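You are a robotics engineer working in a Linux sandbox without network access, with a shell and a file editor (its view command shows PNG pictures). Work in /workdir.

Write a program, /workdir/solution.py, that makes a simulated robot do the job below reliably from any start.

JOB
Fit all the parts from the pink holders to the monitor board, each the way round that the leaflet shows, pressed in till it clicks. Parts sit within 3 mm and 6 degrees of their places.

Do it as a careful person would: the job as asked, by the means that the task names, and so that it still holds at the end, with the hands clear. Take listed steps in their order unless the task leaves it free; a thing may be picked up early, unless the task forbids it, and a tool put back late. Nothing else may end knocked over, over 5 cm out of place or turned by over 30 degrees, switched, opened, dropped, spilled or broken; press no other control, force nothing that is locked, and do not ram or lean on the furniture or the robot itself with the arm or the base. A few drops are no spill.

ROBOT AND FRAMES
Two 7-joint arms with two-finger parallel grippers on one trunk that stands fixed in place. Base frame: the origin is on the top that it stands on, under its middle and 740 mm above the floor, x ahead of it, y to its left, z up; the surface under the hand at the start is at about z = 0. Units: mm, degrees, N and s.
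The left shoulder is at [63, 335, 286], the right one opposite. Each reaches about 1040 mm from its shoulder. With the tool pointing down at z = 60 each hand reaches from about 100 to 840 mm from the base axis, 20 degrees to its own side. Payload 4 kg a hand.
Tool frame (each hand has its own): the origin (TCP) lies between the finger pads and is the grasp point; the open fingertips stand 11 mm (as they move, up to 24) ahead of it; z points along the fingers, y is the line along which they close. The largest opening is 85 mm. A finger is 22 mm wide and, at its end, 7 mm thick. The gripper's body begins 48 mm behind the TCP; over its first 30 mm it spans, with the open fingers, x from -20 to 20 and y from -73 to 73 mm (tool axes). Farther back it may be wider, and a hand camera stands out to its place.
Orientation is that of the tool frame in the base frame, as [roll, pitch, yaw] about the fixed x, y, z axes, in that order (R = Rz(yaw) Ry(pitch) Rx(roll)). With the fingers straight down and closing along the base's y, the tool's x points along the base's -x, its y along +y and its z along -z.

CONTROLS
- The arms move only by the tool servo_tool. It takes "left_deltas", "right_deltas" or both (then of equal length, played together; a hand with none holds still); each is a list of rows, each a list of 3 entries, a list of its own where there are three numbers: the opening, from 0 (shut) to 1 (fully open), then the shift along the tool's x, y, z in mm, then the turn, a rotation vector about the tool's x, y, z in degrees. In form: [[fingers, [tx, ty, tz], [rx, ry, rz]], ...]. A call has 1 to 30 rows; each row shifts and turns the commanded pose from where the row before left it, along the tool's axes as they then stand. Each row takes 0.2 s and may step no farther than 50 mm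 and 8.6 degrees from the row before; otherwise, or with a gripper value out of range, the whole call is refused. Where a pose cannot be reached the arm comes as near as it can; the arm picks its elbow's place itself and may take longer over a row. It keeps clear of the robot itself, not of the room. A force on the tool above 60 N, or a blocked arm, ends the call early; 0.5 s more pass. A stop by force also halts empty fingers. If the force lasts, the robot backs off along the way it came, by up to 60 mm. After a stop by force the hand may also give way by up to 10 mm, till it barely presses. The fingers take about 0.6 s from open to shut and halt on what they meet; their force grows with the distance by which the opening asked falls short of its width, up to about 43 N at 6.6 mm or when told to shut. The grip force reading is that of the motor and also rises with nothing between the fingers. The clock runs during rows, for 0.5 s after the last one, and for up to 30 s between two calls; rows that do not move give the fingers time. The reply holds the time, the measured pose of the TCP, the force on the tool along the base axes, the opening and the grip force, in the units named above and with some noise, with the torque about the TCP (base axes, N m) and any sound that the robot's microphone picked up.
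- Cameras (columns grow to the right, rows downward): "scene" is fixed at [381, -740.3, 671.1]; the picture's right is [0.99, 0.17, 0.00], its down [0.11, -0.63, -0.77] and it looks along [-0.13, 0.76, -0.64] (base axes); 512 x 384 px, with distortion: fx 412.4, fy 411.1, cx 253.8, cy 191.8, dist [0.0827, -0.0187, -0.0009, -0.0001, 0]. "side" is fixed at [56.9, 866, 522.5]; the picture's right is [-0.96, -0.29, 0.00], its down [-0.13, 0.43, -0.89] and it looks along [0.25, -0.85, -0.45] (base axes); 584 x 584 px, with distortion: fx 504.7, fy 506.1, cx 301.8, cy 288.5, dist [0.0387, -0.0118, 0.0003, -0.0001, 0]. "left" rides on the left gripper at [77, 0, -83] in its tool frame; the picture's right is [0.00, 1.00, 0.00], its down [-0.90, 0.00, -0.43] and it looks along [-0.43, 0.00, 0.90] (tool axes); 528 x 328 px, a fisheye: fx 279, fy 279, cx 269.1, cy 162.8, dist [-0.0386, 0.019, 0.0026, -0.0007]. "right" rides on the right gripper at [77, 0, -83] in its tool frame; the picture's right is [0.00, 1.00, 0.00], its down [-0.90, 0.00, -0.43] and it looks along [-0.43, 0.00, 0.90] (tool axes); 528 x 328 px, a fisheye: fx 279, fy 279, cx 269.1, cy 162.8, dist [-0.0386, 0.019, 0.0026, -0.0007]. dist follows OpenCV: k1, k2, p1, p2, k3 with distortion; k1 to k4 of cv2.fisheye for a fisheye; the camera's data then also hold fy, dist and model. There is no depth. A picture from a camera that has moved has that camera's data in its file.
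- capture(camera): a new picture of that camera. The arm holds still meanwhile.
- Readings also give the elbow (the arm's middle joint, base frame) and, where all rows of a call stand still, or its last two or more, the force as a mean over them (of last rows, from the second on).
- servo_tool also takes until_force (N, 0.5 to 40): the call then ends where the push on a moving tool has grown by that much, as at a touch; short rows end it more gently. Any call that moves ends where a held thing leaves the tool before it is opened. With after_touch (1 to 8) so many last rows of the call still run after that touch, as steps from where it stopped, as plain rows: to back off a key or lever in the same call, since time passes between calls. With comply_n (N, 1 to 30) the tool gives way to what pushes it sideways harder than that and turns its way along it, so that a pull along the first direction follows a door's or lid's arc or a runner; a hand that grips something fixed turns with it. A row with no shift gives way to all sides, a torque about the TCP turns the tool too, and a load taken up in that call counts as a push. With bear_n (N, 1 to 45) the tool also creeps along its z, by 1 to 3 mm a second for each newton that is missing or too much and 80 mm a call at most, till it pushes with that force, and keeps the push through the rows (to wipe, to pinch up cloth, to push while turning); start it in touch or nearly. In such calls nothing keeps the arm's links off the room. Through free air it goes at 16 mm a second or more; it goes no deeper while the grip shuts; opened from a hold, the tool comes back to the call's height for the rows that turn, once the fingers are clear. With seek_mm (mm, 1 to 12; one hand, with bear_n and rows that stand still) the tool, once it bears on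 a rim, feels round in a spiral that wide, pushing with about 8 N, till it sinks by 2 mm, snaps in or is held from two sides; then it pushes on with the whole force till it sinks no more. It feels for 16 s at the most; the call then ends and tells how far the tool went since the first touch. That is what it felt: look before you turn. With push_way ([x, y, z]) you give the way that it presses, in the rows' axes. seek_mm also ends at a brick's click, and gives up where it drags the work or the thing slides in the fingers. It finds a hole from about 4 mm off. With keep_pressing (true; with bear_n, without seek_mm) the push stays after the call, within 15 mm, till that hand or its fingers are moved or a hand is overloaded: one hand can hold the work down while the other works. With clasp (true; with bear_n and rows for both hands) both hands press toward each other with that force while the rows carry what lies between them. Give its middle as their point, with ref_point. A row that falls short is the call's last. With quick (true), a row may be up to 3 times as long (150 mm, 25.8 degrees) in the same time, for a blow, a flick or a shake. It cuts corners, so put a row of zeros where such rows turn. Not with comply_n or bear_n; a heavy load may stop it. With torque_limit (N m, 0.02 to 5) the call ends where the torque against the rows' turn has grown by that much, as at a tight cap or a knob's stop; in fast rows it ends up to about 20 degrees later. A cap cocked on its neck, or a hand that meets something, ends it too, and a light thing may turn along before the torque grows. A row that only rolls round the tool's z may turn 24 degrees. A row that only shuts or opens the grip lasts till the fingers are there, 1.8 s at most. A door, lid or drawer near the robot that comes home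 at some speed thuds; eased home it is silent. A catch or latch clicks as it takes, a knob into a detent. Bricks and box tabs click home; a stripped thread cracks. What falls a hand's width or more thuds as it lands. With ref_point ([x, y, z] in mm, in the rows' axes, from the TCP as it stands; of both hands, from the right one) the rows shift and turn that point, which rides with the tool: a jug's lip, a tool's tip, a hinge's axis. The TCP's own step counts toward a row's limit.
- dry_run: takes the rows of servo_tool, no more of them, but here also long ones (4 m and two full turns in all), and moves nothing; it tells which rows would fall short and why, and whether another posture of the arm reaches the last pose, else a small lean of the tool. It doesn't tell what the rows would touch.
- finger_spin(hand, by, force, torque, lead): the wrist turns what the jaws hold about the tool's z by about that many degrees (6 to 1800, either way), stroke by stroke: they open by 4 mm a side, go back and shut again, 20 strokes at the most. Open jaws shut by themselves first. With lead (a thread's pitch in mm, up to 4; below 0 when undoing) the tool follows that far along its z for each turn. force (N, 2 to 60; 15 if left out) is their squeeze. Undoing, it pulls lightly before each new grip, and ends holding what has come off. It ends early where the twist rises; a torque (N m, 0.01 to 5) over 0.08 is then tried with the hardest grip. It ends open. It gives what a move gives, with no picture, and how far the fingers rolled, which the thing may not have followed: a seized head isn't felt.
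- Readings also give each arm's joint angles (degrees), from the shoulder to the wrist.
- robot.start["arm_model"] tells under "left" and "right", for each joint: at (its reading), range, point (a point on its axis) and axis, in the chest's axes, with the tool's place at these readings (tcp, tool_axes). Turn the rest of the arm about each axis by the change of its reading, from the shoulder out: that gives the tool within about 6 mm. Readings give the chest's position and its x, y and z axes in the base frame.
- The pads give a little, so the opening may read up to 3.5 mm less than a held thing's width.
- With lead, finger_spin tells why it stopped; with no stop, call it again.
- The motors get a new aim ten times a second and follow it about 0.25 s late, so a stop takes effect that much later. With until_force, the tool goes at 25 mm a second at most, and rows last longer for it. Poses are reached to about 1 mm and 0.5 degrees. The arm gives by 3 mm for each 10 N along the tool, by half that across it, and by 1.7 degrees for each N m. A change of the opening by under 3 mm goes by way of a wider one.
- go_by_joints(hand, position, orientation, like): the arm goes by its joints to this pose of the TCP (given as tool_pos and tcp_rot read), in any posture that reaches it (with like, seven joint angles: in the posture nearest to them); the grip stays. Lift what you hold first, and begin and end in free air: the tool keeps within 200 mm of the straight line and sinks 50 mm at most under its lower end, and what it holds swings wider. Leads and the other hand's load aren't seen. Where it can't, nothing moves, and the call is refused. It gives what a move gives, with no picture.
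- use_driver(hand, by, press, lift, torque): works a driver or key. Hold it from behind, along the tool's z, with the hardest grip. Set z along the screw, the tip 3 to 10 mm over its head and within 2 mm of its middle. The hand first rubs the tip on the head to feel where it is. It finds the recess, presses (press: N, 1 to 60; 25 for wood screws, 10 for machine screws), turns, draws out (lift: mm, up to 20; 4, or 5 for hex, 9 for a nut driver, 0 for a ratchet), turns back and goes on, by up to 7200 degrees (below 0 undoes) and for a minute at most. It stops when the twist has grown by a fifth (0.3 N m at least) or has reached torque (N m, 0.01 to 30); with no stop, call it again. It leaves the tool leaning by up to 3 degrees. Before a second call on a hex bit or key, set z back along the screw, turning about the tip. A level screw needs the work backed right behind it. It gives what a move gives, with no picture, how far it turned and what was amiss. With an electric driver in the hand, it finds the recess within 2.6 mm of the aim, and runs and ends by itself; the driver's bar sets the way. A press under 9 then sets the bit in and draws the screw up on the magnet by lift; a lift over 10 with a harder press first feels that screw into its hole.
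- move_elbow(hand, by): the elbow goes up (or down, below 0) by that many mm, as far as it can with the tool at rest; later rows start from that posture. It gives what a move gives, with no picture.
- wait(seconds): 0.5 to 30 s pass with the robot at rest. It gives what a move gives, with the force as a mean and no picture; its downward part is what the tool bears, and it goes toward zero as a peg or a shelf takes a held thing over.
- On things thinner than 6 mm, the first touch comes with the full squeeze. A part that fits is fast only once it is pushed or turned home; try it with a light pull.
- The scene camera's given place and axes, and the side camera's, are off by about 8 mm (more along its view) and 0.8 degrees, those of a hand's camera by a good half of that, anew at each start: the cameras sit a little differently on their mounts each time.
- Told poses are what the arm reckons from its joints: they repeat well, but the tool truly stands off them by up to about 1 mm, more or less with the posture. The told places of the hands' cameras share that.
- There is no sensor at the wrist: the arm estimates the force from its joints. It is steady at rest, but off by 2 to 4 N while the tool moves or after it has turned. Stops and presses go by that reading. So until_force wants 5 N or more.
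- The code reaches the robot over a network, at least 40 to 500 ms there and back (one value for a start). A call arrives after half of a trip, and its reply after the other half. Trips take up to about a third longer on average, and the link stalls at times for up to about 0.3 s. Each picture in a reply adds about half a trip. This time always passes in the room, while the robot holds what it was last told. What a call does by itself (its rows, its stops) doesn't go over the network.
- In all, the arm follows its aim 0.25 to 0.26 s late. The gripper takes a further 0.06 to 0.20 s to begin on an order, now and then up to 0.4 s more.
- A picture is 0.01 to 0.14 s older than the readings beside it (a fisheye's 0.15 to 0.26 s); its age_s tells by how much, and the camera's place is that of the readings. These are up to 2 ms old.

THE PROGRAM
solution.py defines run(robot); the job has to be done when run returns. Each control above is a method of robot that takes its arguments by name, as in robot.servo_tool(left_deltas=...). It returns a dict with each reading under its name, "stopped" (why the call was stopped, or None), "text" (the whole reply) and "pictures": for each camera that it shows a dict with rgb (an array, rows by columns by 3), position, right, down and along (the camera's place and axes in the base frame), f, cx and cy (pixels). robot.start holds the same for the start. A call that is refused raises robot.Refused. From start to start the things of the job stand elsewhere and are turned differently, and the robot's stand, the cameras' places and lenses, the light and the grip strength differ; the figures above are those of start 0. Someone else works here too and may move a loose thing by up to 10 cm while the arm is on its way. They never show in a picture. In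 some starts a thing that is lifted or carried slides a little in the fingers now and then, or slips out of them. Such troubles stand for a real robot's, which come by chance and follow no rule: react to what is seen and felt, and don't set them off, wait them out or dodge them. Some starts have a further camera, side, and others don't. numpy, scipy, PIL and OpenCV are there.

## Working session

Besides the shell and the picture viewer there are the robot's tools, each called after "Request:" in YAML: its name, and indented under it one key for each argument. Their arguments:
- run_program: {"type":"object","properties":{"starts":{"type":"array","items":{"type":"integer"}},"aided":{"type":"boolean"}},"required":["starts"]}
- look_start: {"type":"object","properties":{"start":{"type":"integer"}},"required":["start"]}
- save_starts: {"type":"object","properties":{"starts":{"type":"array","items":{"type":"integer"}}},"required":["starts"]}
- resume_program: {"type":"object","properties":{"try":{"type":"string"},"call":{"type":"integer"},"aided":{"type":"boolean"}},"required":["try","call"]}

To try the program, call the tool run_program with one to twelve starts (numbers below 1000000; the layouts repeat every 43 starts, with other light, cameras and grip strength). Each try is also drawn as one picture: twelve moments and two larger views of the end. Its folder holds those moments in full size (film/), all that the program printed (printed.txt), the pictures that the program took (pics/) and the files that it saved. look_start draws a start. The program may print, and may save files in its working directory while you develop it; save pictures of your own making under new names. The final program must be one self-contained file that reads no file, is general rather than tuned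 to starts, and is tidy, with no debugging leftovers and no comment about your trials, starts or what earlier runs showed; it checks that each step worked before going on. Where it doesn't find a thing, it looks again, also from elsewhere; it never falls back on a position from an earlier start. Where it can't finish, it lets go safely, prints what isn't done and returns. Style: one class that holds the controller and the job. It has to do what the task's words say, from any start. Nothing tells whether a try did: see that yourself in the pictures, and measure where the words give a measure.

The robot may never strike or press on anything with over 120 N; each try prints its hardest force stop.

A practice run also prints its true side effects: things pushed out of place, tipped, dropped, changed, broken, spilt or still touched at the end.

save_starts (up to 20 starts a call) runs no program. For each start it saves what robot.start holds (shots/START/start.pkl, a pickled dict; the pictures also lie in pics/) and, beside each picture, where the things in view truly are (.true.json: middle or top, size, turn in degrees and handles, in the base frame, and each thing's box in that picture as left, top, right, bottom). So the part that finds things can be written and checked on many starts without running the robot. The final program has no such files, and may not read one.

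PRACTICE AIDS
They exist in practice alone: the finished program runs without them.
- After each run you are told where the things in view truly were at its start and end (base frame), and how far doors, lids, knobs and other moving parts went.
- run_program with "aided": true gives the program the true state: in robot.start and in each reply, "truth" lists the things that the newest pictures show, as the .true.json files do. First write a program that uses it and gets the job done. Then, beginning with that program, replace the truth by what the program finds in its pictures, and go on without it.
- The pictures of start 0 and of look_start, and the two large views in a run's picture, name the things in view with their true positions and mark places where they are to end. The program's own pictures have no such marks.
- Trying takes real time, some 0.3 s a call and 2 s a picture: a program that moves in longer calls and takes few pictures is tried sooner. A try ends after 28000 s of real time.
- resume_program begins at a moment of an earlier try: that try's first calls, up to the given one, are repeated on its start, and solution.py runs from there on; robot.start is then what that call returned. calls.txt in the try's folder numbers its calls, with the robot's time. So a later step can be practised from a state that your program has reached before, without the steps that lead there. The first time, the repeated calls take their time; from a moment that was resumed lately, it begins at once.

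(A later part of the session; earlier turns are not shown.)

```bash
cd /workdir; sed -n 480,603p src/g_job.py; cat src/f_plan.py
```

```text
            seen = track(views, STEPS[step][0], place, (1, 1, 2, 2, 2, 2), others)
            if seen.edges < 0.25 or not sits(seen, place, 2.7):
                del self.fitted[step]
                self.loose.insert(0, seen)

    def insert(self, step):
        """Takes the held part to its seat and presses it in; one that goes in only halfway is left standing there."""
        held, seat = self.held, pose(STEPS[step][1])
        hand, depth = held.hand, 37 - seat[2, 3] if held.kind == 'knob' else PIN_LENGTH
        seats = equivalent(seat, 2 if held.kind == 'buzzer' else symmetry(held.kind))
        for _ in range(3):
            if held.kind == 'buzzer':
                self.find_pins()
            seat = seats[self.carry_over(self.board @ seats)]
            seated = self.aim(seat)
            cost, opening = self.placing(self.board @ seat)
            if np.isinf(cost):
                raise RuntimeError('it has slid too far between the fingers')
            self.feel_to(hand, pose((0, 0, depth + 5)) @ seated, 3)
            self.set_fingers(hand, max(0, held.width - 10))
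            seated = self.aim(seat)
            self.glide(hand, pose((0, 0, depth + 2.5)) @ seated)
            self.press(seated, depth)
            if self.clicked():
                self.fitted[step] = seat
                self.let_go(opening)
                if self.clicked():
                    self.snapped.add(step)
                self.verify([self.look(hand)], [step])
                return
            self.see_held_part(self.look(hand))
            part = SimpleNamespace(kind=held.kind, place=self.held_place(), quality=1)
            if held.kind != 'buzzer' and sits(part, self.board @ seat, depth - 1.5):
                self.loose.insert(0, part)
                self.let_go(opening)
                raise RuntimeError('it is in its socket but has not clicked')
            self.rise(hand)
            self.set_fingers(hand, carrying(held.width))
        raise RuntimeError('it does not go in')

    # ------------------------------------------------------------ the job

    def move_neighbour(self, part):
        """Takes away a loose part that leaves the fingers no room."""
        near = [other for other in self.loose if other is not part and math.dist(other.place[:3, 3], part.place[:3, 3]) < 100]
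        if not near:
            raise RuntimeError('the fingers cannot get at it')
        other = near[self.random.integers(len(near))]
        self.inspect(other)
        grip = self.choose_grip(other, None, np.zeros((len(SIDES), len(grips(other.kind)))))[0]
        if not grip:
            raise RuntimeError('the fingers cannot get at it or its neighbour')
        self.pick_up(other, grip)
        self.put_down([grip.target])

    def attempt(self, step, tolls):
        """One go at fitting a part or, where no grip allows that, at making it possible."""
        kind, seat = STEPS[step][0], pose(STEPS[step][1])
        if self.held:
            self.put_aside()
        if self.doubtful or all(part.kind != kind for part in self.loose):
            self.survey()
        parts = [part for part in self.loose if part.kind == kind]
        if not parts:
            raise RuntimeError('it is not in sight')
        part = min(parts, key=lambda part: math.dist(part.place[:3, 3], (self.board @ seat)[:3, 3]) > 10)
        self.inspect(part)
        if sits(part, self.board @ seat, 8) and self.settle(part, step):
            self.loose.remove(part)
            self.fitted[step] = seat
            return
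        self.snapped.discard(step)
        grip, direct = self.choose_grip(part, seat, tolls)
        if not grip:
            self.move_neighbour(part)
            return
        tolls[grip.key] += 0.7
        self.pick_up(part, grip)
        if direct:
            self.insert(step)
        else:
            self.put_down([grip.target])

    def review(self):
        self.verify(self.board_views(min(SIDES, key=lambda hand: hand in self.parked)), list(self.fitted))

    def succeeds(self, what, action, *arguments):
        """Tells whether an action ran to its end, and reports why if it did not."""
        try:
            action(*arguments)
        except Exception as trouble:
            print(f'{what}: {trouble}')
            return False
        return True

    def fit(self, step):
        """Tries till a step's part is in its seat, and tells whether it is."""
        kind = STEPS[step][0]
        tolls = np.zeros((len(SIDES), len(grips(kind))))
        for _ in range(ATTEMPTS):
            if step not in self.fitted:
                self.succeeds(kind, self.attempt, step, tolls)
        return step in self.fitted

    def clear_hands(self):
        if self.held:
            self.succeeds('putting a part aside', self.put_aside)
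        if self.held:
            self.succeeds('setting a part down', self.lower, self.place_below())
        for hand in SIDES:
            self.succeeds(f'parking the {hand} hand', self.park, hand)

    def run(self):
        for _ in range(3):
            if not all(self.fit(step) for step in range(len(STEPS))):
                break
            if self.succeeds('last look', self.review) and not self.unfitted():
                break
        self.clear_hands()
        print(f"Not fitted: {', '.join(self.unfitted())}." if self.unfitted() else 'All parts are fitted.')


def run(robot):
    BoardAssembly(robot).run()


# ---------------------------------------------------------------- routes

TRAVEL_FLOOR = 62
ARM_GIRTH = 52 * np.array([(1, 0, 0), (-1, 0, 0), (0, 1, 0), (0, -1, 0), (0, 0, -1)])
# From roomy to tight: margin beside the fingers, opening beyond the part's width, and the cost of so little room.
FITS = (3, 14, 0), (2, 8, 0.25), (1, 4, 1.2)


def room_among(things):
    """Height maps of the things: as they are, for gripping beside them, and for travelling over them."""
    heights = height_map(things)
    return SimpleNamespace(heights=heights, nearby=ndimage.maximum_filter(heights, 81),
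                           gripping=[widened(heights, margin) for margin, _, _ in FITS],
                           travel=np.maximum(widened(heights, 6) + 6, TRAVEL_FLOOR))


def arm_is_clear(arm, room):
    return clearance(room.travel, (arm[:, :, None] + ARM_GIRTH).reshape(len(arm), -1, 3)) > 0


def clear_postures(hand, tool, room):
    joints, costs = postures(hand, tool)
    clear = arm_is_clear(arm_at(hand, joints)[1], room) if len(joints) else []
    return joints[clear], costs[clear]


def lifted(tool, points, room):
    """The tool's pose raised till its points are free to travel."""
    return pose((0, 0, max(0, 5 - clearance(room.travel, apply(tool, points))))) @ tool


def joint_gap(first, second):
    return np.abs(first - second).max(-1)


def postures_over(hand, above, below, room):
    """The postures at the upper pose from which the hand can go straight to the lower one, with their costs."""
    (joints, costs), (lower, lower_costs) = clear_postures(hand, above, room), clear_postures(hand, below, room)
    onward = np.where(joint_gap(joints[:, None], lower) < 30, lower_costs, np.inf).min(1, initial=np.inf)
    costs = np.maximum(costs, onward)
    order = np.argsort(costs)[:np.isfinite(costs).sum()]
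    return joints[order], costs[order]


def hop_is_clear(hand, first, second, points, room):
    """Whether the arm may go from one (joints, tool pose) to another with all joints turning evenly."""
    tools, arm = arm_at(hand, np.linspace(first[0], second[0], int(joint_gap(first[0], second[0]) / 1.5) + 3))
    path = tools[:, :3, 3]
    path += np.linspace(first[1][:3, 3] - path[0], 0, len(path))
    if path[:, 2].min() < path[[0, -1], 2].min() - 35:
        return False
    if np.linalg.norm(path - np.linspace(path[0], path[-1], len(path)), axis=1).max() > 175:
        return False
    clear = arm_is_clear(arm, room)
    return clear[clear[:10].argmax():].all() and clearance(room.travel, apply(tools[1:], points)).min() > 0


def plan_route(hand, start, goal, below, points, room, refused):
    """The (joints, tool pose) stops on a short, low and clear way from the start to the goal pose, or None."""
    ends, end_costs = postures_over(hand, goal, below, room)
    chosen = []
    for index, joints in enumerate(ends):
        if len(chosen) < 6 and all(joint_gap(joints, ends[other]) > 30 for other in chosen):
            chosen.append(index)
    if not chosen:
        return None
    ends = ends[chosen]
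    stops, tolls = [start] + [(joints, goal) for joints in ends], [0, *(60 * end_costs[chosen])]
    wanted = [(start[0], start[1])] + [(joints, goal) for joints in ends[:3]]
    for end, share in itertools.product(ends[:3], (0.25, 0.5, 0.75)):
        joints = start[0] + share * (end - start[0])
        wanted.append((joints, lifted(arm_at(hand, joints)[0][0], points, room)))
    wanted += [(like, yawed(yaw, (x, y * SIDES[hand], 130)) @ DOWN) for like in (start[0], ends[0])
               for x, y in ((300, 130), (330, 400)) for yaw in range(0, 360, 90)]
    for like, swing in itertools.product((start[0], ends[0]), (15, 40)):
        straight = np.array([swing, 12, 0, 130, like[4], math.copysign(12, like[5]), like[6]])
        wanted.append((straight, arm_at(hand, straight)[0][0]))
    for (like, tool), rise in itertools.product(wanted, (15, 70, 180)):
        tool = pose((0, 0, rise)) @ tool
        joints, costs = clear_postures(hand, tool, room)
        if len(joints) and tool[2, 3] < 520:
            stops.append((joints[(joint_gap(joints, like) + 10 * costs).argmin()], tool))
            tolls.append(30 + max(0, tool[2, 3] - max(start[1][2, 3], goal[2, 3])))
    joints = np.array([stop[0] for stop in stops])
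    still_to_go = (joint_gap(joints[:, None], ends) + tolls[1:len(ends) + 1]).min(1)
    still_to_go[1:len(ends) + 1] = 0
    queue, reached = [(0, 0, [0])], set()
    while queue:
        _, cost, route = heapq.heappop(queue)
        last = route[-1]
        if last in reached or len(route) == 2 and any(joint_gap(joints[last], other) < 8 for other in refused):
            continue
        if last and not hop_is_clear(hand, stops[route[-2]], stops[last], points, room):
            continue
        if 1 <= last <= len(ends):
            return [stops[index] for index in route[1:]]
        reached.add(last)
        for index, total in enumerate(cost + joint_gap(joints, joints[last]) + tolls):
            if index not in reached:
                heapq.heappush(queue, (total + still_to_go[index], total, route + [index]))
    return None


def plan_views(hand, joints, point, room, things, turn):
    """Three tool poses from which a hand's camera sees a point from different sides, and their cost."""
    options, outward = [], unit((point - shoulder(hand)) * (1, 1, 0))
    for yaw, aside, lean in itertools.product(range(0, 360, 30), (-80, -40, 0, 40, 80), (0, 22)):
        tool = pose(turn=lean * np.cross((0, 0, 1), outward)) @ yawed(yaw + turn) @ DOWN
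        sight = tool[:3, :3] @ yawed(aside)[:3, :3] @ (-0.5, 0, 0.866)
        tool[:3, 3] = point - 195 * sight - tool[:3, :3] @ CAMERA
        rise = lifted(tool, hand_points(FULL_OPENING, 12), room)[2, 3] - tool[2, 3]
        tool[2, 3] += rise
        eye = apply(tool, CAMERA)
        hidden = any(cast(shape, apply(inverse(place), eye), unit(point - eye)[None] @ place[:3, :3])[0][0]
                     < math.dist(point, eye) - 25 for shape, place in things)
        reachable, costs = clear_postures(hand, tool, room) if rise < 50 and not hidden else ([], [])
        if len(reachable):
            cost = 0.3 * costs[0] + rise / 30 + lean / 40 + (abs(sight[2] + 0.84) / 0.12) ** 2
            options.append((tool, reachable[0], cost, unit(sight * (1, 1, 0))))
    if len(options) < 3:
        return [], np.inf
    tools, stances, costs, sides = (np.array(column) for column in zip(*options))
    chosen, total = [], 0
    for _ in range(3):
        costs_now = costs + joint_gap(stances, joints) / 120
        index = costs_now.argmin()
        chosen.append(tools[index])
        total, joints = total + costs_now[index], stances[index]
        costs = costs + 3 * np.maximum(0, sides @ sides[index]) ** 2 + 0.3 * (1 + sides @ sides[index])
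    return chosen, total


# ---------------------------------------------------------------- grips

def symmetry(kind):
    return 24 if kind in ROUND else 2 if kind in EITHER_WAY else 1


@lru_cache(None)
def grips(kind):
    """The ways to hold a part, grouped by how the tool is turned in the part's frame.

    A group's shifts lead, in the tool's axes, from the part's centre to the TCP. A grip costs little where
    the pads touch a wide patch, well inside their edges and over the part's axis.
    """
    shape, groups = model(kind), []
    points, step = shell(shape.solids, 1) - shape.centre, 1 if min(shape.size) < 6 else 1.5
    sideways = [(yawed(heading), 0) for heading in range(0, 360 // symmetry(kind), 90)]
    endways = [(pose(turn=(roll, 0, 0)), 1) for roll in (90, -90) if kind not in FLAT + ('buzzer',)]
    for (frame, toll), lean in itertools.product(sideways + endways, np.arange(-180, 180, 7.5)):
        tool = pose(shape.centre) @ frame @ pose(turn=(0, lean, 0)) @ DOWN
        local = points @ tool[:3, :3]
        width = 2 * local[:, 1].max()
        face = min((local[side * local[:, 1] > width / 2 - 0.25] for side in (1, -1)), key=len) * (1, 0, 1)
        face = face[np.linspace(0, len(face) - 1, min(len(face), 157)).astype(int)]
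        reach, first = min(np.abs(face[:, 0]).max() + 9, 22), face[:, 2].min() - tip(width)
        shifts = np.array(list(itertools.product(spaced(-reach, reach, 1.3 * step), [0], first + np.arange(1, 28, step))))
        pad = face - shifts[:, None]
        inside = np.minimum(11 - np.abs(pad[..., 0]), tip(width) - pad[..., 2])
        weight = np.clip(inside / 1.5, 1e-9, 1)
        weight /= weight.sum(1, keepdims=True)
        middle = weight @ face
        spread = np.sqrt(np.maximum(0, weight @ (face ** 2).sum(1) - (middle ** 2).sum(1)))
        lever = np.linalg.norm((middle @ tool[:3, :3].T)[:, :2], axis=1)
        costs = (0.04 * np.maximum(0, 8 - inside.max(1)) ** 2 + 3 / (spread + 0.5) + 1.5 * (lever / (spread + 1)) ** 2
                 + 0.3 * ((middle - shifts)[:, 0] / 11) ** 2 + width / 80 + toll)
        keep = (inside.max(1) > 1.2) & (costs < 5 + toll) & (local[:, 2].min() - shifts[:, 2] > tip(width) - 48)
        if keep.any():
            groups.append(SimpleNamespace(tool=tool, lean=lean, width=width, shifts=shifts[keep], costs=costs[keep]))
    return groups


def way_out(tool):
    """The direction nearest to straight up in which the open fingers slide off a part."""
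    return unit((0, 0, 1) - tool[2, 1] * tool[:3, 1])


def opening_for(width, extra):
    return min(FULL_OPENING, math.ceil(width + extra))


def carrying(width):
    """The opening to ask for that holds a part without flinging it out."""
    return max(width - 3.5, 4.6) if width > 6 else 0


def finger_room(tool, width, shifts, room):
    """For each shift of a tool pose, the cost of the room round the hand and the opening that fits there."""
    costs, openings, offsets = np.full(len(shifts), np.inf), np.zeros(len(shifts)), shifts @ tool[:3, :3].T
    steps = (0,) if abs(tool[2, 1]) < 0.1 else (0, 10, 25)
    for (_, extra, toll), heights in zip(FITS, room.gripping):
        opening = opening_for(width, extra)
        points = apply(tool, np.vstack([hand_points(opening, 4), shell(finger_solids(width)[:2], 4)]))
        points = np.vstack([points + step * way_out(tool) for step in steps])
        points = points[points[:, 2] + offsets[:, 2].min() < height_at(room.nearby, points) + 3]
        chosen = np.flatnonzero(np.isinf(costs) & (points[:, 2].min(initial=1e3) + offsets[:, 2] > 0.7))
        gap = clearance(heights, points + offsets[chosen, None])
        costs[chosen] = np.where(gap > 0.7, toll + 0.1 * np.maximum(0, 2.5 - gap) ** 2, np.inf)
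        openings[chosen] = opening
    return costs, openings


def pose_above(tool, points, room):
    """The pose from which the fingers come down on a part, and to which they go back."""
    above = tool
    for _ in range(3):
        above = pose(way_out(tool) * (lifted(above, points, room)[2, 3] - above[2, 3]) / way_out(tool)[2]) @ above
    return above


def hold_costs(tool, width, shifts, room):
    """By hand and shift, what it costs to come down to a tool pose and to go up again; and the openings."""
    tight, openings = finger_room(tool, width, shifts, room)
    awkward = np.full(len(SIDES), np.inf)
    if np.isfinite(tight).any():
        below = tool @ pose(np.median(shifts[tight < tight.min() + 1], 0))
        above = pose((0, 0, 20)) @ pose_above(below, hand_points(opening_for(width, 14), 12), room)
        if above[2, 3] - below[2, 3] < 150:
            awkward = [postures_over(hand, above, below, room)[1].min(initial=np.inf) for hand in SIDES]
    return tight + 0.3 * np.array(awkward)[:, None], openings


def equivalent(place, count):
    return np.array([place @ yawed(angle) for angle in range(0, 360, 360 // count)])


def sits(part, seat, height=3):
    """Whether a part stands in its socket the right way round, no higher than so much above its seat."""
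    askew = min(angle_between(part.place, place) for place in equivalent(seat, 90 if part.kind in ROUND else symmetry(part.kind)))
    offset = apply(part.place, model(part.kind).centre) - apply(seat, model(part.kind).centre)
    return askew < 3 + height and np.linalg.norm(offset[:2]) < 0.5 + height / 2 and abs(offset[2]) < height


def leaning_cost(tools, steepest, dislike):
    """The cost of a tool's tilt, and of the slant of the line along which its fingers close."""
    tilt, slant = np.degrees([np.arccos(np.clip(-tools[..., 2, 2], -1, 1)), np.arcsin(np.abs(tools[..., 2, 1]))])
    return np.where((tilt < steepest) & (slant < 35), (tilt / dislike) ** 2 + (slant / 20) ** 2, np.inf)


def site(kind, place, room, steepest, dislike, unknown_spin=False):
    """What it costs to hold a part at a place with the tool tilted by no more than the steepest angle.

    The costs of a group of grips, by equivalent pose of the part, hand and shift, are worked out on demand.
    With an unknown spin, the place has to suit the part however its pins turn out to stand.
    """
    groups, places = grips(kind), equivalent(place, symmetry(kind))
    tools = places @ np.array([group.tool for group in groups])[:, None]
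    leaning = leaning_cost(tools, steepest, dislike)

    @lru_cache(None)
    def costs(index):
        group = groups[index]
        total = np.full((len(places), len(SIDES), len(group.shifts)), np.inf)
        openings = np.zeros((len(places), len(group.shifts)))
        for variant in np.flatnonzero(np.isfinite(leaning[index])):
            total[variant], openings[variant] = hold_costs(tools[index, variant], group.width, group.shifts, room)
        if unknown_spin:
            total = np.minimum(*np.split(total, 2)).max(0)
        return total + leaning[index, :, None, None], openings

    return SimpleNamespace(places=places, least=leaning.min(1), costs=costs)


def plan_grip(kind, source, target, tolls, limit=14):
    """The best grip that suits two sites, or None. The tolls are further costs by hand and group."""
    groups, best = grips(kind), None
    bounds = source.least + target.least + tolls.min(0) + [group.costs.min() for group in groups]
    for index in np.argsort(bounds):
        if bounds[index] + 0.3 > limit:
            break
        group, (taking, openings) = groups[index], source.costs(index)
        if np.isinf(taking).all():
            continue
        giving = target.costs(index)[0]
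        total = taking.min(0) + giving.min(0) + group.costs + tolls[:, index, None]
        if total.min() < limit:
            limit, (side, shift) = total.min(), np.unravel_index(total.argmin(), total.shape)
            first, second = taking[:, side, shift].argmin(), giving[:, side, shift].argmin()
            best = SimpleNamespace(
                kind=kind, cost=limit, hand=list(SIDES)[side], key=(side, index), width=group.width,
                tool=group.tool @ pose(group.shifts[shift]), opening=openings[first, shift],
                source=source.places[first], target=target.places[second])
    return best


def free_spots(bench, room, near, count):
    """Places on the bare bench with room all round, the roomiest and nearest first."""
    grid = bench_grid(2.5)
    space = 2.5 * ndimage.distance_transform_edt(np.pad(bench & (height_at(room.heights, grid) == 0), 1))[1:-1, 1:-1]
    score = np.minimum(space, 70) - 0.04 * np.linalg.norm(grid - near, axis=2) - 0.2 * np.maximum(0, 200 - grid[..., 0])
    spots = []
    for _ in range(count):
        spots.append(grid.reshape(-1, 3)[score.argmax()])
        score[np.linalg.norm(grid - spots[-1], axis=2) < 110] = -1e3
    return spots


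def resting_places(kind, spots):
    """Poses in which a part could be put down at these spots, the upright ones first."""
    turns = resting_turns(kind)[::2]
    turns = turns[(turns[:, 2, 2] > -0.2) & ((turns[:, 2, 2] < 0.99) | (kind not in TOP_HEAVY))]
    turns = distinct(kind, turns, turns[:, 2, 2], 60)
    places = np.array([pose(spot - turn[:3, :3] @ model(kind).centre) @ turn for turn in turns for spot in spots])
    places[:, 2, 3] -= lowest(kind, places)
    return places


def plan_detour(kind, source, seat, tolls, places, room):
    """A grip that moves a part to one of the places: if it can be, to one from which a grip reaches the seat."""
    best, least, found = None, np.inf, 0
    for place in places:
        rest = site(kind, place, room, 63, 50)
        first = plan_grip(kind, source, rest, tolls)
        if first:
            second = plan_grip(kind, rest, seat, 0 * tolls) if seat else first
            total = first.cost + 1.5 * (second.cost if second else 50)
            best, least = (first, total) if total < least else (best, least)
            found += second is not None
        if found == 6:
            break
    return best
```

```bash
cd /workdir; cat src/a_models.py src/c_hand.py; cat tools/tail.py tools/build.py
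```

```text
"""Fits the fourteen parts to the monitor board, in the leaflet's order and the way round it shows.

The hand cameras are calibrated on the board's sockets. Each part is found by its colours, its pose is
fitted with a solid model, and one grip is planned that suits both where it lies and where it goes.
Lengths are in mm and angles in degrees; a pose is a 4 x 4 matrix.
"""
import heapq
import itertools
import math
from functools import lru_cache
from types import SimpleNamespace

import cv2
import numpy as np
from scipy import ndimage
from scipy.optimize import least_squares
from scipy.spatial import ConvexHull
from scipy.spatial.transform import Rotation

# Material: colour in full light, darkest shade as a share of it, gloss.
MATERIALS = {
    'table': ((140, 172, 190), 0.35, 0),
    'pink': ((208, 170, 184), 0.3, 0),
    'board': ((36, 66, 46), 0.3, 14),
    'grey': ((150, 160, 168), 0.15, 0),
    'white': ((216, 228, 226), 0.4, 8),
    'silver': ((205, 224, 233), 0.35, 8),
    'black': ((42, 46, 50), 0.15, 10),
    'red': ((195, 45, 42), 0.35, 18),
    'yellow': ((230, 200, 24), 0.35, 15),
    'orange': ((223, 122, 50), 0.35, 12),
    'green': ((62, 162, 86), 0.3, 12),
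    'teal': ((16, 72, 54), 0.3, 15),
    'blue': ((42, 95, 210), 0.35, 15),
    'purple': ((72, 38, 120), 0.35, 15),
    'copper': ((225, 135, 80), 0.3, 25),
    'gold': ((215, 190, 95), 0.4, 25),
}
NAMES = list(MATERIALS)
TABLE, PINK, BOARD, WHITE, SILVER = (NAMES.index(name) for name in ('table', 'pink', 'board', 'white', 'silver'))


def box(material, x, y, width, depth, bottom, top):
    return material, (x - width / 2, y - depth / 2, bottom), (x + width / 2, y + depth / 2, top), False


def disc(material, x, y, radius, bottom, top):
    return material, (x - radius, y - radius, bottom), (x + radius, y + radius, top), True


def headers(*pins):
    """The black pin blocks under a module, each given by its middle and its length."""
    return [solid for x, length in pins
            for solid in (box('black', x, 0, length, 5, 0, 7), box('black', x, 0, length + 3, 8, 7, 9))]


def fuse(colour):
    return [box(colour, 0, 0, 18.5, 4, 7, 19), box('silver', -4.7, 0, 5.4, 0.8, 0, 7), box('silver', 4.7, 0, 5.4, 0.8, 0, 7)]


def plug(colour, poles):
    places = (np.arange(poles) - (poles - 1) / 2) * 5
    return ([box(colour, 0, 0, poles * 5 + 2.8, 12, 7.4, 22.3), box(colour, 0, 0, poles * 5 - 1.5, 6, 0, 7.4)]
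            + [disc('silver', x, 0, 1.7, 22.3, 22.5) for x in places]
            + [box('black', x, y, 2.8, 0.1, 9.7, 13.5) for x in places for y in (-6.05, 6.05)])


# A part's origin lies between the tips of its pins; seated, its axes are the board's.
SHAPES = {
    'card': [box('white', 0, 0, 33.6, 7.6, 27.6, 36.3), box('board', 0, 0, 33, 1.6, 7.2, 27.6),
             box('red', -11.1, 0, 7.7, 7.4, 36.3, 36.5), box('gold', -6, 0, 15, 1.4, 0, 7.2),
             box('gold', 10.5, 0, 7, 1.4, 0, 7.2)],
    'display': [box('teal', 0, 0, 79.6, 35.6, 9.1, 10.7), box('black', 0, -1.4, 70.6, 24.6, 10.7, 18.6),
                box('blue', 0, -1.4, 64.2, 16.2, 18.6, 18.7), box('yellow', 30, 14.6, 9.8, 5.1, 10.7, 15.6),
                *headers((-26.5, 13), (29, 8))],
    'controller': [box('purple', 0, 0, 51.7, 27.5, 9, 10.6), box('silver', -20, 8.4, 10.5, 7.7, 10.6, 17.6),
                   box('black', 0, 0, 8.4, 7.8, 10.6, 12), box('white', 19.7, -9, 5, 5.4, 10.6, 14.2),
                   *headers((-12.5, 13), (15, 8))],
    'knob': [disc('silver', 0, 0, 9.8, 0, 16.4), disc('black', 0, 0, 3.2, -0.1, 0)],
    'buzzer': [disc('black', 0, 0, 11.2, 7.4, 20.5), disc('white', 0, 0, 5.3, 20.5, 20.6),
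               disc('black', 0, 0, 1.4, 20.6, 20.7),
               box('silver', -6.4, 0, 1.9, 1.9, 0, 7.4), box('silver', 6.4, 0, 1.9, 1.9, 0, 7.4)],
    'clock': [box('red', 0, 0, 33.5, 37.5, 9, 10.7), disc('black', 0, 7.8, 10.5, 10.7, 14.3),
              disc('silver', 0, 7.8, 9.9, 14.3, 16.2), box('black', 0, -11, 9.6, 7.4, 10.7, 12),
              *headers((-7, 10), (10, 5))],
    'relay': [box('blue', 0, 0, 22.5, 15.1, 7.6, 32.4), box('white', -8.1, 0, 4.4, 13.4, 32.4, 32.6),
              box('copper', -6.1, 0, 1.3, 6.3, 0, 7.6), box('copper', 4.9, 0, 6.2, 1.3, 0, 7.6)],
    'red fuse': fuse('red'),
    'yellow fuse': fuse('yellow'),
    'orange plug': plug('orange', 2),
    'green plug': plug('green', 4),
    'board': [box('grey', 0, 0, 244, 164, 0, 4), box('board', 0, 0, 230, 150, 14, 15.6),
              box('silver', 6, 44, 14, 14, 15.6, 24.6), disc('silver', 6, 44, 3, 24.6, 37)]
    + [box(*socket, 15.6, 24.6) for socket in (
        ('grey', -60.3, 44, 71, 10), ('grey', 46, 44, 21.1, 8), ('grey', 89.2, 42, 29.7, 10),
        ('grey', -72.25, -4, 43, 10), ('grey', 4.25, 6, 32.4, 6.5), ('grey', 4.25, -22, 32.4, 6.5),
        ('grey', 4.25, -50, 32.4, 6.5), ('grey', 54.7, 0, 19.6, 11.1), ('grey', 54.7, -42, 19.6, 11.1),
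        ('red', 93, 0, 21, 7.45), ('yellow', 93, -42, 21, 7.45), ('green', -88, -50, 23.7, 11.4),
        ('orange', -48, -50, 13.6, 11.4))],
    'wide holder': [box('pink', 0, 0, 152, 256, 0, 5)] + [box('pink', *socket, 5, 14) for socket in (
        (0, 95, 75, 14), (-24, 30, 46, 14), (50, 30, 17, 15), (-40, -30, 36, 10), (40, -30, 23, 15),
        (-38, -94, 24, 11), (40, -94, 24, 11))],
    'short holder': [box('pink', 0, 0, 152, 256, 0, 5)] + [box('pink', *socket, 5, 14) for socket in (
        (-40, 90, 33, 14), (40, 90, 36, 10), (-40, 28, 23, 15), (40, 28, 36, 10), (-40, -30, 24, 11),
        (40, -30, 27, 15))],
    'sheet': [box('white', 0, 148.5, 420, 297, -1, 0)],
    # The rest is room to keep out of, margins included.
    'unseen': [box('white', 970, 0, 1000, 2000, 0, 280), box('white', 0, 0, 2000, 2000, 0, 150)],
    'leaflet': [box('white', 0, 146, 436, 322, -200, 7)],
    'stand': [disc('grey', 0, 0, 68, 0, 115), disc('grey', -15, 0, 50, 0, 300), disc('grey', -15, 0, 40, 0, 2000),
              disc('grey', 60, 332, 55, 0, 400), disc('grey', 60, -332, 55, 0, 400)],
    'bench': [box('white', 0, 440, 2000, 110, 0, 2000), box('white', 720, 120, 560, 540, 0, 52),
              box('white', 750, 275, 500, 220, 0, 275)],
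}
# The leaflet's order, with each part's seat in the board's frame.
STEPS = [('card', (4.3, 6, 17.6)), ('card', (4.3, -22, 17.6)), ('card', (4.3, -50, 17.6)),
         ('display', (-60, 44, 17.6)), ('controller', (-72, -4, 17.6)),
         ('clock', (89, 42, 17.6)), ('buzzer', (46, 44, 17.6)), ('knob', (6, 44, 25.4)),
         ('relay', (54, 0, 17.6)), ('relay', (54, -42, 17.6)),
         ('red fuse', (93, 0, 17.6)), ('yellow fuse', (93, -42, 17.6)),
         ('orange plug', (-48, -50, 17.6)), ('green plug', (-88, -50, 17.6))]
LEAFLET_SLOPE = 63
ROUND = 'knob', 'buzzer'
EITHER_WAY = 'buzzer', 'red fuse', 'yellow fuse', 'orange plug', 'green plug'
FLAT = 'display', 'controller', 'clock'
TOP_HEAVY = 'card', 'red fuse', 'yellow fuse'
PIN_LENGTH = 7
SOCKET_TOPS = np.float32([14, 24.6])


# ---------------------------------------------------------------- arms and hands

SIDES = {'left': 1, 'right': -1}
OTHER = {'left': 'right', 'right': 'left'}
UPPER_ARM, FOREARM, HAND = 420.8, 314.4, 309.5
JOINT_SIGNS = {'left': np.array([-1, 1, 1, 1, 1, 1, 1]), 'right': np.array([1, 1, -1, 1, -1, 1, -1])}
JOINT_LIMITS = np.array([[-175, 175], [-126, 126], [-175, 175], [2, 145], [-175, 175], [-117, 117], [-175, 175]])
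FULL_OPENING = 85
CAMERA = np.array([77, 0, -83])
CAMERA_AXIS = np.array([-0.43, 0, 0.903])
DOWN = pose(turn=(0, 180, 0))
HAND_BODY = [disc('black', 0, 0, 39, -140, -48), box('black', 84, 0, 44, 36, -119, -75),
             box('black', 20, 0, 130, 94, -155, -135), disc('white', 0, 0, 47, -310, -155)]


def shoulder(hand):
    return np.array([60, 332 * SIDES[hand], 285.7])


def tip(opening):
    """How far the fingertips stand ahead of the TCP."""
    return math.sqrt(57.5 ** 2 - (opening / 2 - 5.7) ** 2) - 33


def facing(point, yaw, pitch, distance):
    """The tool pose, turned so from pointing down, at which the camera looks straight at a point."""
    turn = yawed(yaw) @ pose(turn=(0, pitch, 0)) @ DOWN
    return pose(point - apply(turn, CAMERA + distance * CAMERA_AXIS)) @ turn


def finger_solids(opening):
    """The two pads, their backs, and the links that carry them."""
    half, end = opening / 2, tip(opening)
    return [box('black', 0, side * (half + inner + thick / 2), width, thick, end - back, end - front)
            for inner, thick, width, back, front in (
                (0, 7.5, 22, 38, 0), (7.5, 6.5, 15, 38, 6.5), (0, 30, 36, 58, 36), (-3, 74 - half, 40, 100, 54))
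            for side in (-1, 1)]


@lru_cache(None)
def hand_points(opening, step):
    """Points all over a hand in its tool frame, closest together on the fingers."""
    fingers = finger_solids(opening)
    return np.vstack([shell(fingers[:4], step), shell(fingers[4:] + HAND_BODY[:2], step + 6), shell(HAND_BODY[2:], 25)])


def arm_at(hand, joints):
    """For rows of joint angles, the tool's poses and points along the middle of the arm."""
    angles = np.atleast_2d(joints) * JOINT_SIGNS[hand]
    upper = Rotation.from_euler('ZYZ', angles[:, :3], degrees=True)
    lower = upper * Rotation.from_euler('Y', angles[:, 3:4], degrees=True)
    last = lower * Rotation.from_euler('ZYZ', angles[:, 4:] + (0, 0, 180), degrees=True)
    elbow = shoulder(hand) + upper.apply((0, 0, UPPER_ARM))
    wrist = elbow + lower.apply((0, 0, FOREARM))
    tools = np.tile(np.eye(4), (len(angles), 1, 1))
    tools[:, :3, :3], tools[:, :3, 3] = last.as_matrix(), wrist + last.apply((0, 0, HAND))
    return tools, elbow[:, None] + np.linspace(0, 1, 9)[:, None] * (wrist - elbow)[:, None]


def postures(hand, tool):
    """The joint angles that put a hand at a pose, and how awkward each set is, the easiest first."""
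    wrist = tool[:3, 3] - HAND * tool[:3, 2]
    span, axis = math.dist(wrist, shoulder(hand)), unit(wrist - shoulder(hand))
    if not 200 < span < UPPER_ARM + FOREARM - 15 or abs(axis[2]) > 0.999:
        return np.zeros((0, 7)), np.zeros(0)
    along = (span ** 2 + UPPER_ARM ** 2 - FOREARM ** 2) / (2 * span)
    up, swivel = unit((0, 0, 1) - axis * axis[2]), np.radians(np.arange(-75, 76, 7.5))[:, None]
    radial = np.cos(swivel) * up + np.sin(swivel) * np.cross(axis, up)
    elbows = shoulder(hand) + along * axis + math.sqrt(UPPER_ARM ** 2 - along ** 2) * radial
    upper, lower = unit(elbows - shoulder(hand)), unit(wrist - elbows)
    hinge = unit(np.cross(upper, lower))

    def three_joints(turns):
        return np.c_[np.arctan2(turns[:, 1, 2], turns[:, 0, 2]), np.arccos(np.clip(turns[:, 2, 2], -1, 1)),
                     np.arctan2(turns[:, 2, 1], -turns[:, 2, 0])]

    angles = np.degrees(np.c_[
        three_joints(np.stack([np.cross(hinge, upper), hinge, upper], 2)), np.arccos((upper * lower).sum(1)),
        three_joints(np.stack([np.cross(hinge, lower), hinge, lower], 1) @ tool[:3, :3] * (-1, -1, 1))])
    angles = np.vstack([angles, angles * (1, -1, 1, 1, 1, 1, 1) + (180, 0, 180, 0, 0, 0, 0)])
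    angles = np.vstack([angles, angles * (1, 1, 1, 1, 1, -1, 1) + (0, 0, 0, 0, 180, 0, 180)])
    angles = (angles * JOINT_SIGNS[hand] + 180) % 360 - 180
    margin = np.minimum(angles - JOINT_LIMITS[:, 0], JOINT_LIMITS[:, 1] - angles)
    costs = (np.tile(swivel[:, 0] / 0.8, 4) ** 2 + (np.maximum(0, 1 - margin / 20) ** 2).sum(1) * 2
             + ((angles[:, [0, 2, 4]] / 130) ** 2).sum(1) + np.maximum(0, 1 - np.abs(angles[:, 5]) / 15)
             + np.maximum(0, 2.5 - angles[:, 3] / 25) ** 2)
    order = [index for index in np.argsort(costs) if margin[index].min() > 3]
    return angles[order], costs[order]


# ======== development harness
import pickle as _pk, time as _tm, builtins as _bi, os as _os, traceback as _tb, copy as _cp
np.set_printoptions(precision=1, suppress=True, linewidth=200)
_out = open('out.txt', 'w')
_S = SimpleNamespace(calls=0, log=[], events=[], job=None, truth={}, spent={}, t0=_tm.time())
def dbg(*a):
    _bi.print(f'[{_S.calls}]', *a, file=_out, flush=True)
def print(*a):
    dbg('!!', *a); _bi.print(f'[{_S.calls}]', *a)
    import sys
    if sys.exc_info()[0] not in (None, RuntimeError): dbg('!! TRACE', _tb.format_exc())
class _Stop(BaseException): pass
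_KIND={'cell sensing card':'card','display module':'display','purple controller module':'controller','silver knob':'knob','round black buzzer':'buzzer','red clock module':'clock','blue relay':'relay','red blade fuse':'red fuse','yellow blade fuse':'yellow fuse','orange terminal plug':'orange plug','green terminal plug':'green plug'}
class _Proxy:
    def __init__(s, r):
        s.r, s.start, s.Refused = r, r.start, r.Refused
    def __getattr__(s, name):
        def f(**k):
            _S.calls += 1
            t0 = _tm.time()
            try: rep = getattr(s.r, name)(**k)
            except s.r.Refused as e:
                _S.log.append((name, k, str(e))); dbg('REFUSED', name, str(e)[:200], k.get('position'), k.get('like')); raise
            _S.log.append((name, k, {a: b for a, b in rep.items() if a != 'text'}))
            e = _S.spent.setdefault(name, [0, 0]); e[0] += 1; e[1] = round(e[1] + _tm.time() - t0, 1)
            if name == 'capture': _S.truth = rep.get('truth') or []
            h = k.get('hand') or next((h for h in SIDES if h + '_deltas' in k), None)
            if h:
                o = {a: (np.round(b, 2).tolist() if a == 'push_way' else b) for a, b in k.items() if a not in ('hand', 'position', 'orientation', 'like', h + '_deltas')}
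                extra = [str(b) for a, b in rep.items() if 'went since' in a or a == h + '_mean force']
                dbg('   ', name[:5], h[0], o or '', 't', rep['t'], rep[h + '_tool_pos'], 'F', rep[h + '_ft_force'], 'op', rep[h + '_opening'], rep[h + '_grasp_force'],
                    *extra, 'HEARD ' + rep['heard'] if 'heard' in rep else '', (rep['stopped'] or '')[11:90],
                    np.array(rep[h + '_joint angles']).round().astype(int) if name[0] == 'g' else '')
            elif 'heard' in rep: dbg('    HEARD', name, rep['heard'])
            return rep
        return f
def _desc(kind, T):
    c = apply(T, model(kind).centre); s = f"{c} yaw {math.degrees(math.atan2(T[1,0],T[0,0])):.1f} tilt {math.degrees(math.acos(np.clip(T[2,2],-1,1))):.0f}"
    ts = [t for t in _S.truth if _KIND.get(t['name']) == kind]
    if ts:
        t = min(ts, key=lambda t: math.dist(t['centre'], c)); s += f" | err {c - t['centre']} yaw {t['yaw']} tilt {t['tilt']}"
    return s
def _wrap(name, show):
    g = globals(); f = g[name]
    def w(*a, **k):
        t = _tm.time(); r = f(*a, **k); txt = show(r, *a)
        if txt: dbg('  ', name, txt, '%.1fs' % (_tm.time() - t))
        return r
    g[name] = w
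def _part(r, views, kind, *a):
    return f'{kind} none' if r is None else f'{kind} q {r.quality:.2f} e {r.edges:.2f} {_desc(kind, r.place)}'
_wrap('spot_part', _part); _wrap('fit_part', _part)
_wrap('track', lambda r, views, kind, place, *a: _part(r, views, kind) + f' moved {apply(inverse(place) @ r.place, model(kind).centre) - model(kind).centre} {rotation_of(inverse(place) @ r.place)}')
_wrap('calibrate', lambda r, *a: f'{r[0][:3,3]} {rotation_of(r[0])} board {r[1][:2,3]} n {r[2]}')
_wrap('pin_spin', lambda r, *a: f'{r}')
def _wrapm(name, show, before=None):
    f = getattr(BoardAssembly, name)
    def w(self, *a, **k):
        if before: before(self, *a)
        t = _tm.time(); r = f(self, *a, **k); txt = show and show(self, r, *a)
        if txt: dbg('  ', name, txt, '%.1fs' % (_tm.time() - t))
        return r
    setattr(BoardAssembly, name, w)
def _tilt(T): return round(math.degrees(math.acos(np.clip(-T[2, 2], -1, 1))))
_wrapm('choose_grip', lambda s, r, *a: 'NONE' if r[0] is None else f"direct {r[1]} {r[0].hand} cost {r[0].cost:.1f} w {r[0].width:.0f} lean {grips(r[0].kind)[r[0].key[1]].lean} tilts {_tilt(r[0].source @ r[0].tool)} {_tilt(r[0].target @ r[0].tool)} open {r[0].opening} tip {apply(r[0].tool, [0, 0, tip(r[0].width)])} to {r[0].target[:3,3]}")
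_wrapm('refit_board', lambda s, r, *a: 'NONE' if r is None else f'{r[:3,3]} {rotation_of(yawed(90) @ r).round(2).tolist()}')
_wrapm('press', lambda s, r, T, *a: f'{s.clicked()} off {s.tool(s.held.hand)[:3,3] - T[:3,3]}', lambda s, T, *a: dbg('   seated', T[:3, 3], 'off', s.tool(s.held.hand)[:3,3] - T[:3,3], rotation_of(s.tool(s.held.hand) @ inverse(T))))
_KEEP = 'snapped openings parked mounts table_colours board bench leaflet held holders loose fitted surveys doubtful'.split()
def _state(s, *a):
    _S.events.append((_S.calls, _cp.deepcopy({k: getattr(s, k) for k in _KEEP})))
def _attempt(s, step, *a):
    if STOP and len(s.fitted) >= STOP: raise _Stop
    _state(s); dbg('=====', step, STEPS[step][0], 'real %.0f s' % (_tm.time() - _S.t0))
_wrapm('attempt', None, _attempt); _wrapm('insert', None, _state); _wrapm('pick_up', None, _state); _wrapm('aim', None, _state)
_wrapm('review', None, lambda s: (_state(s), dbg('===== review')))
_wrapm('survey', lambda s, r: f'leaflet {s.leaflet[:2,3]} holders {[p[:2,3] for _, p in s.holders]} parts {len(s.loose)}')
def run(robot):
    job = _S.job = BoardAssembly(_Proxy(robot))
    _S.log.append(('start', {}, {a: b for a, b in robot.start.items() if a != 'pictures'}))
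    if RESUME:
        events = _pk.load(open(f'/workdir/runs/{RESUME[0]}/log.pkl', 'rb'))[1]
        _S.calls, state = [e for e in events if e[0] == RESUME[1]][0]
        job.__dict__.update(state); job.fitted = job.fitted if isinstance(job.fitted, dict) else dict(enumerate(b for a, b in job.fitted)); job.room = room_among(job.things())
    if FIRST: STEPS[:] = [STEPS[i] for i in FIRST] + [s for i, s in enumerate(STEPS) if i not in FIRST]
    try: job.run()
    except _Stop: pass
    except Exception:
        dbg(_tb.format_exc()); raise
    finally:
        _state(job); dbg('real %.0f s' % (_tm.time() - _S.t0), _S.spent); _pk.dump((_S.log, _S.events), open('log.pkl', 'wb'))
import sys,glob
s=''.join(open(f).read() for f in sorted(glob.glob('/workdir/src/[a-z]_*.py')))
if sys.argv[1]=='dev':
    s+=open('/workdir/tools/tail.py').read()
    o=dict(a.split('=') for a in sys.argv[2:])
    s+=f"RESUME={tuple([o['resume'].split(':')[0],int(o['resume'].split(':')[1])]) if 'resume' in o else None}\nSTOP={o.get('stop')}\nFIRST=[{o.get('first','')}]\n"
    if 'extra' in o: s+=open(o['extra']).read()
open('/workdir/solution.py','w').write(s); compile(s,'s','exec'); print(len(s.splitlines()),'lines')
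```

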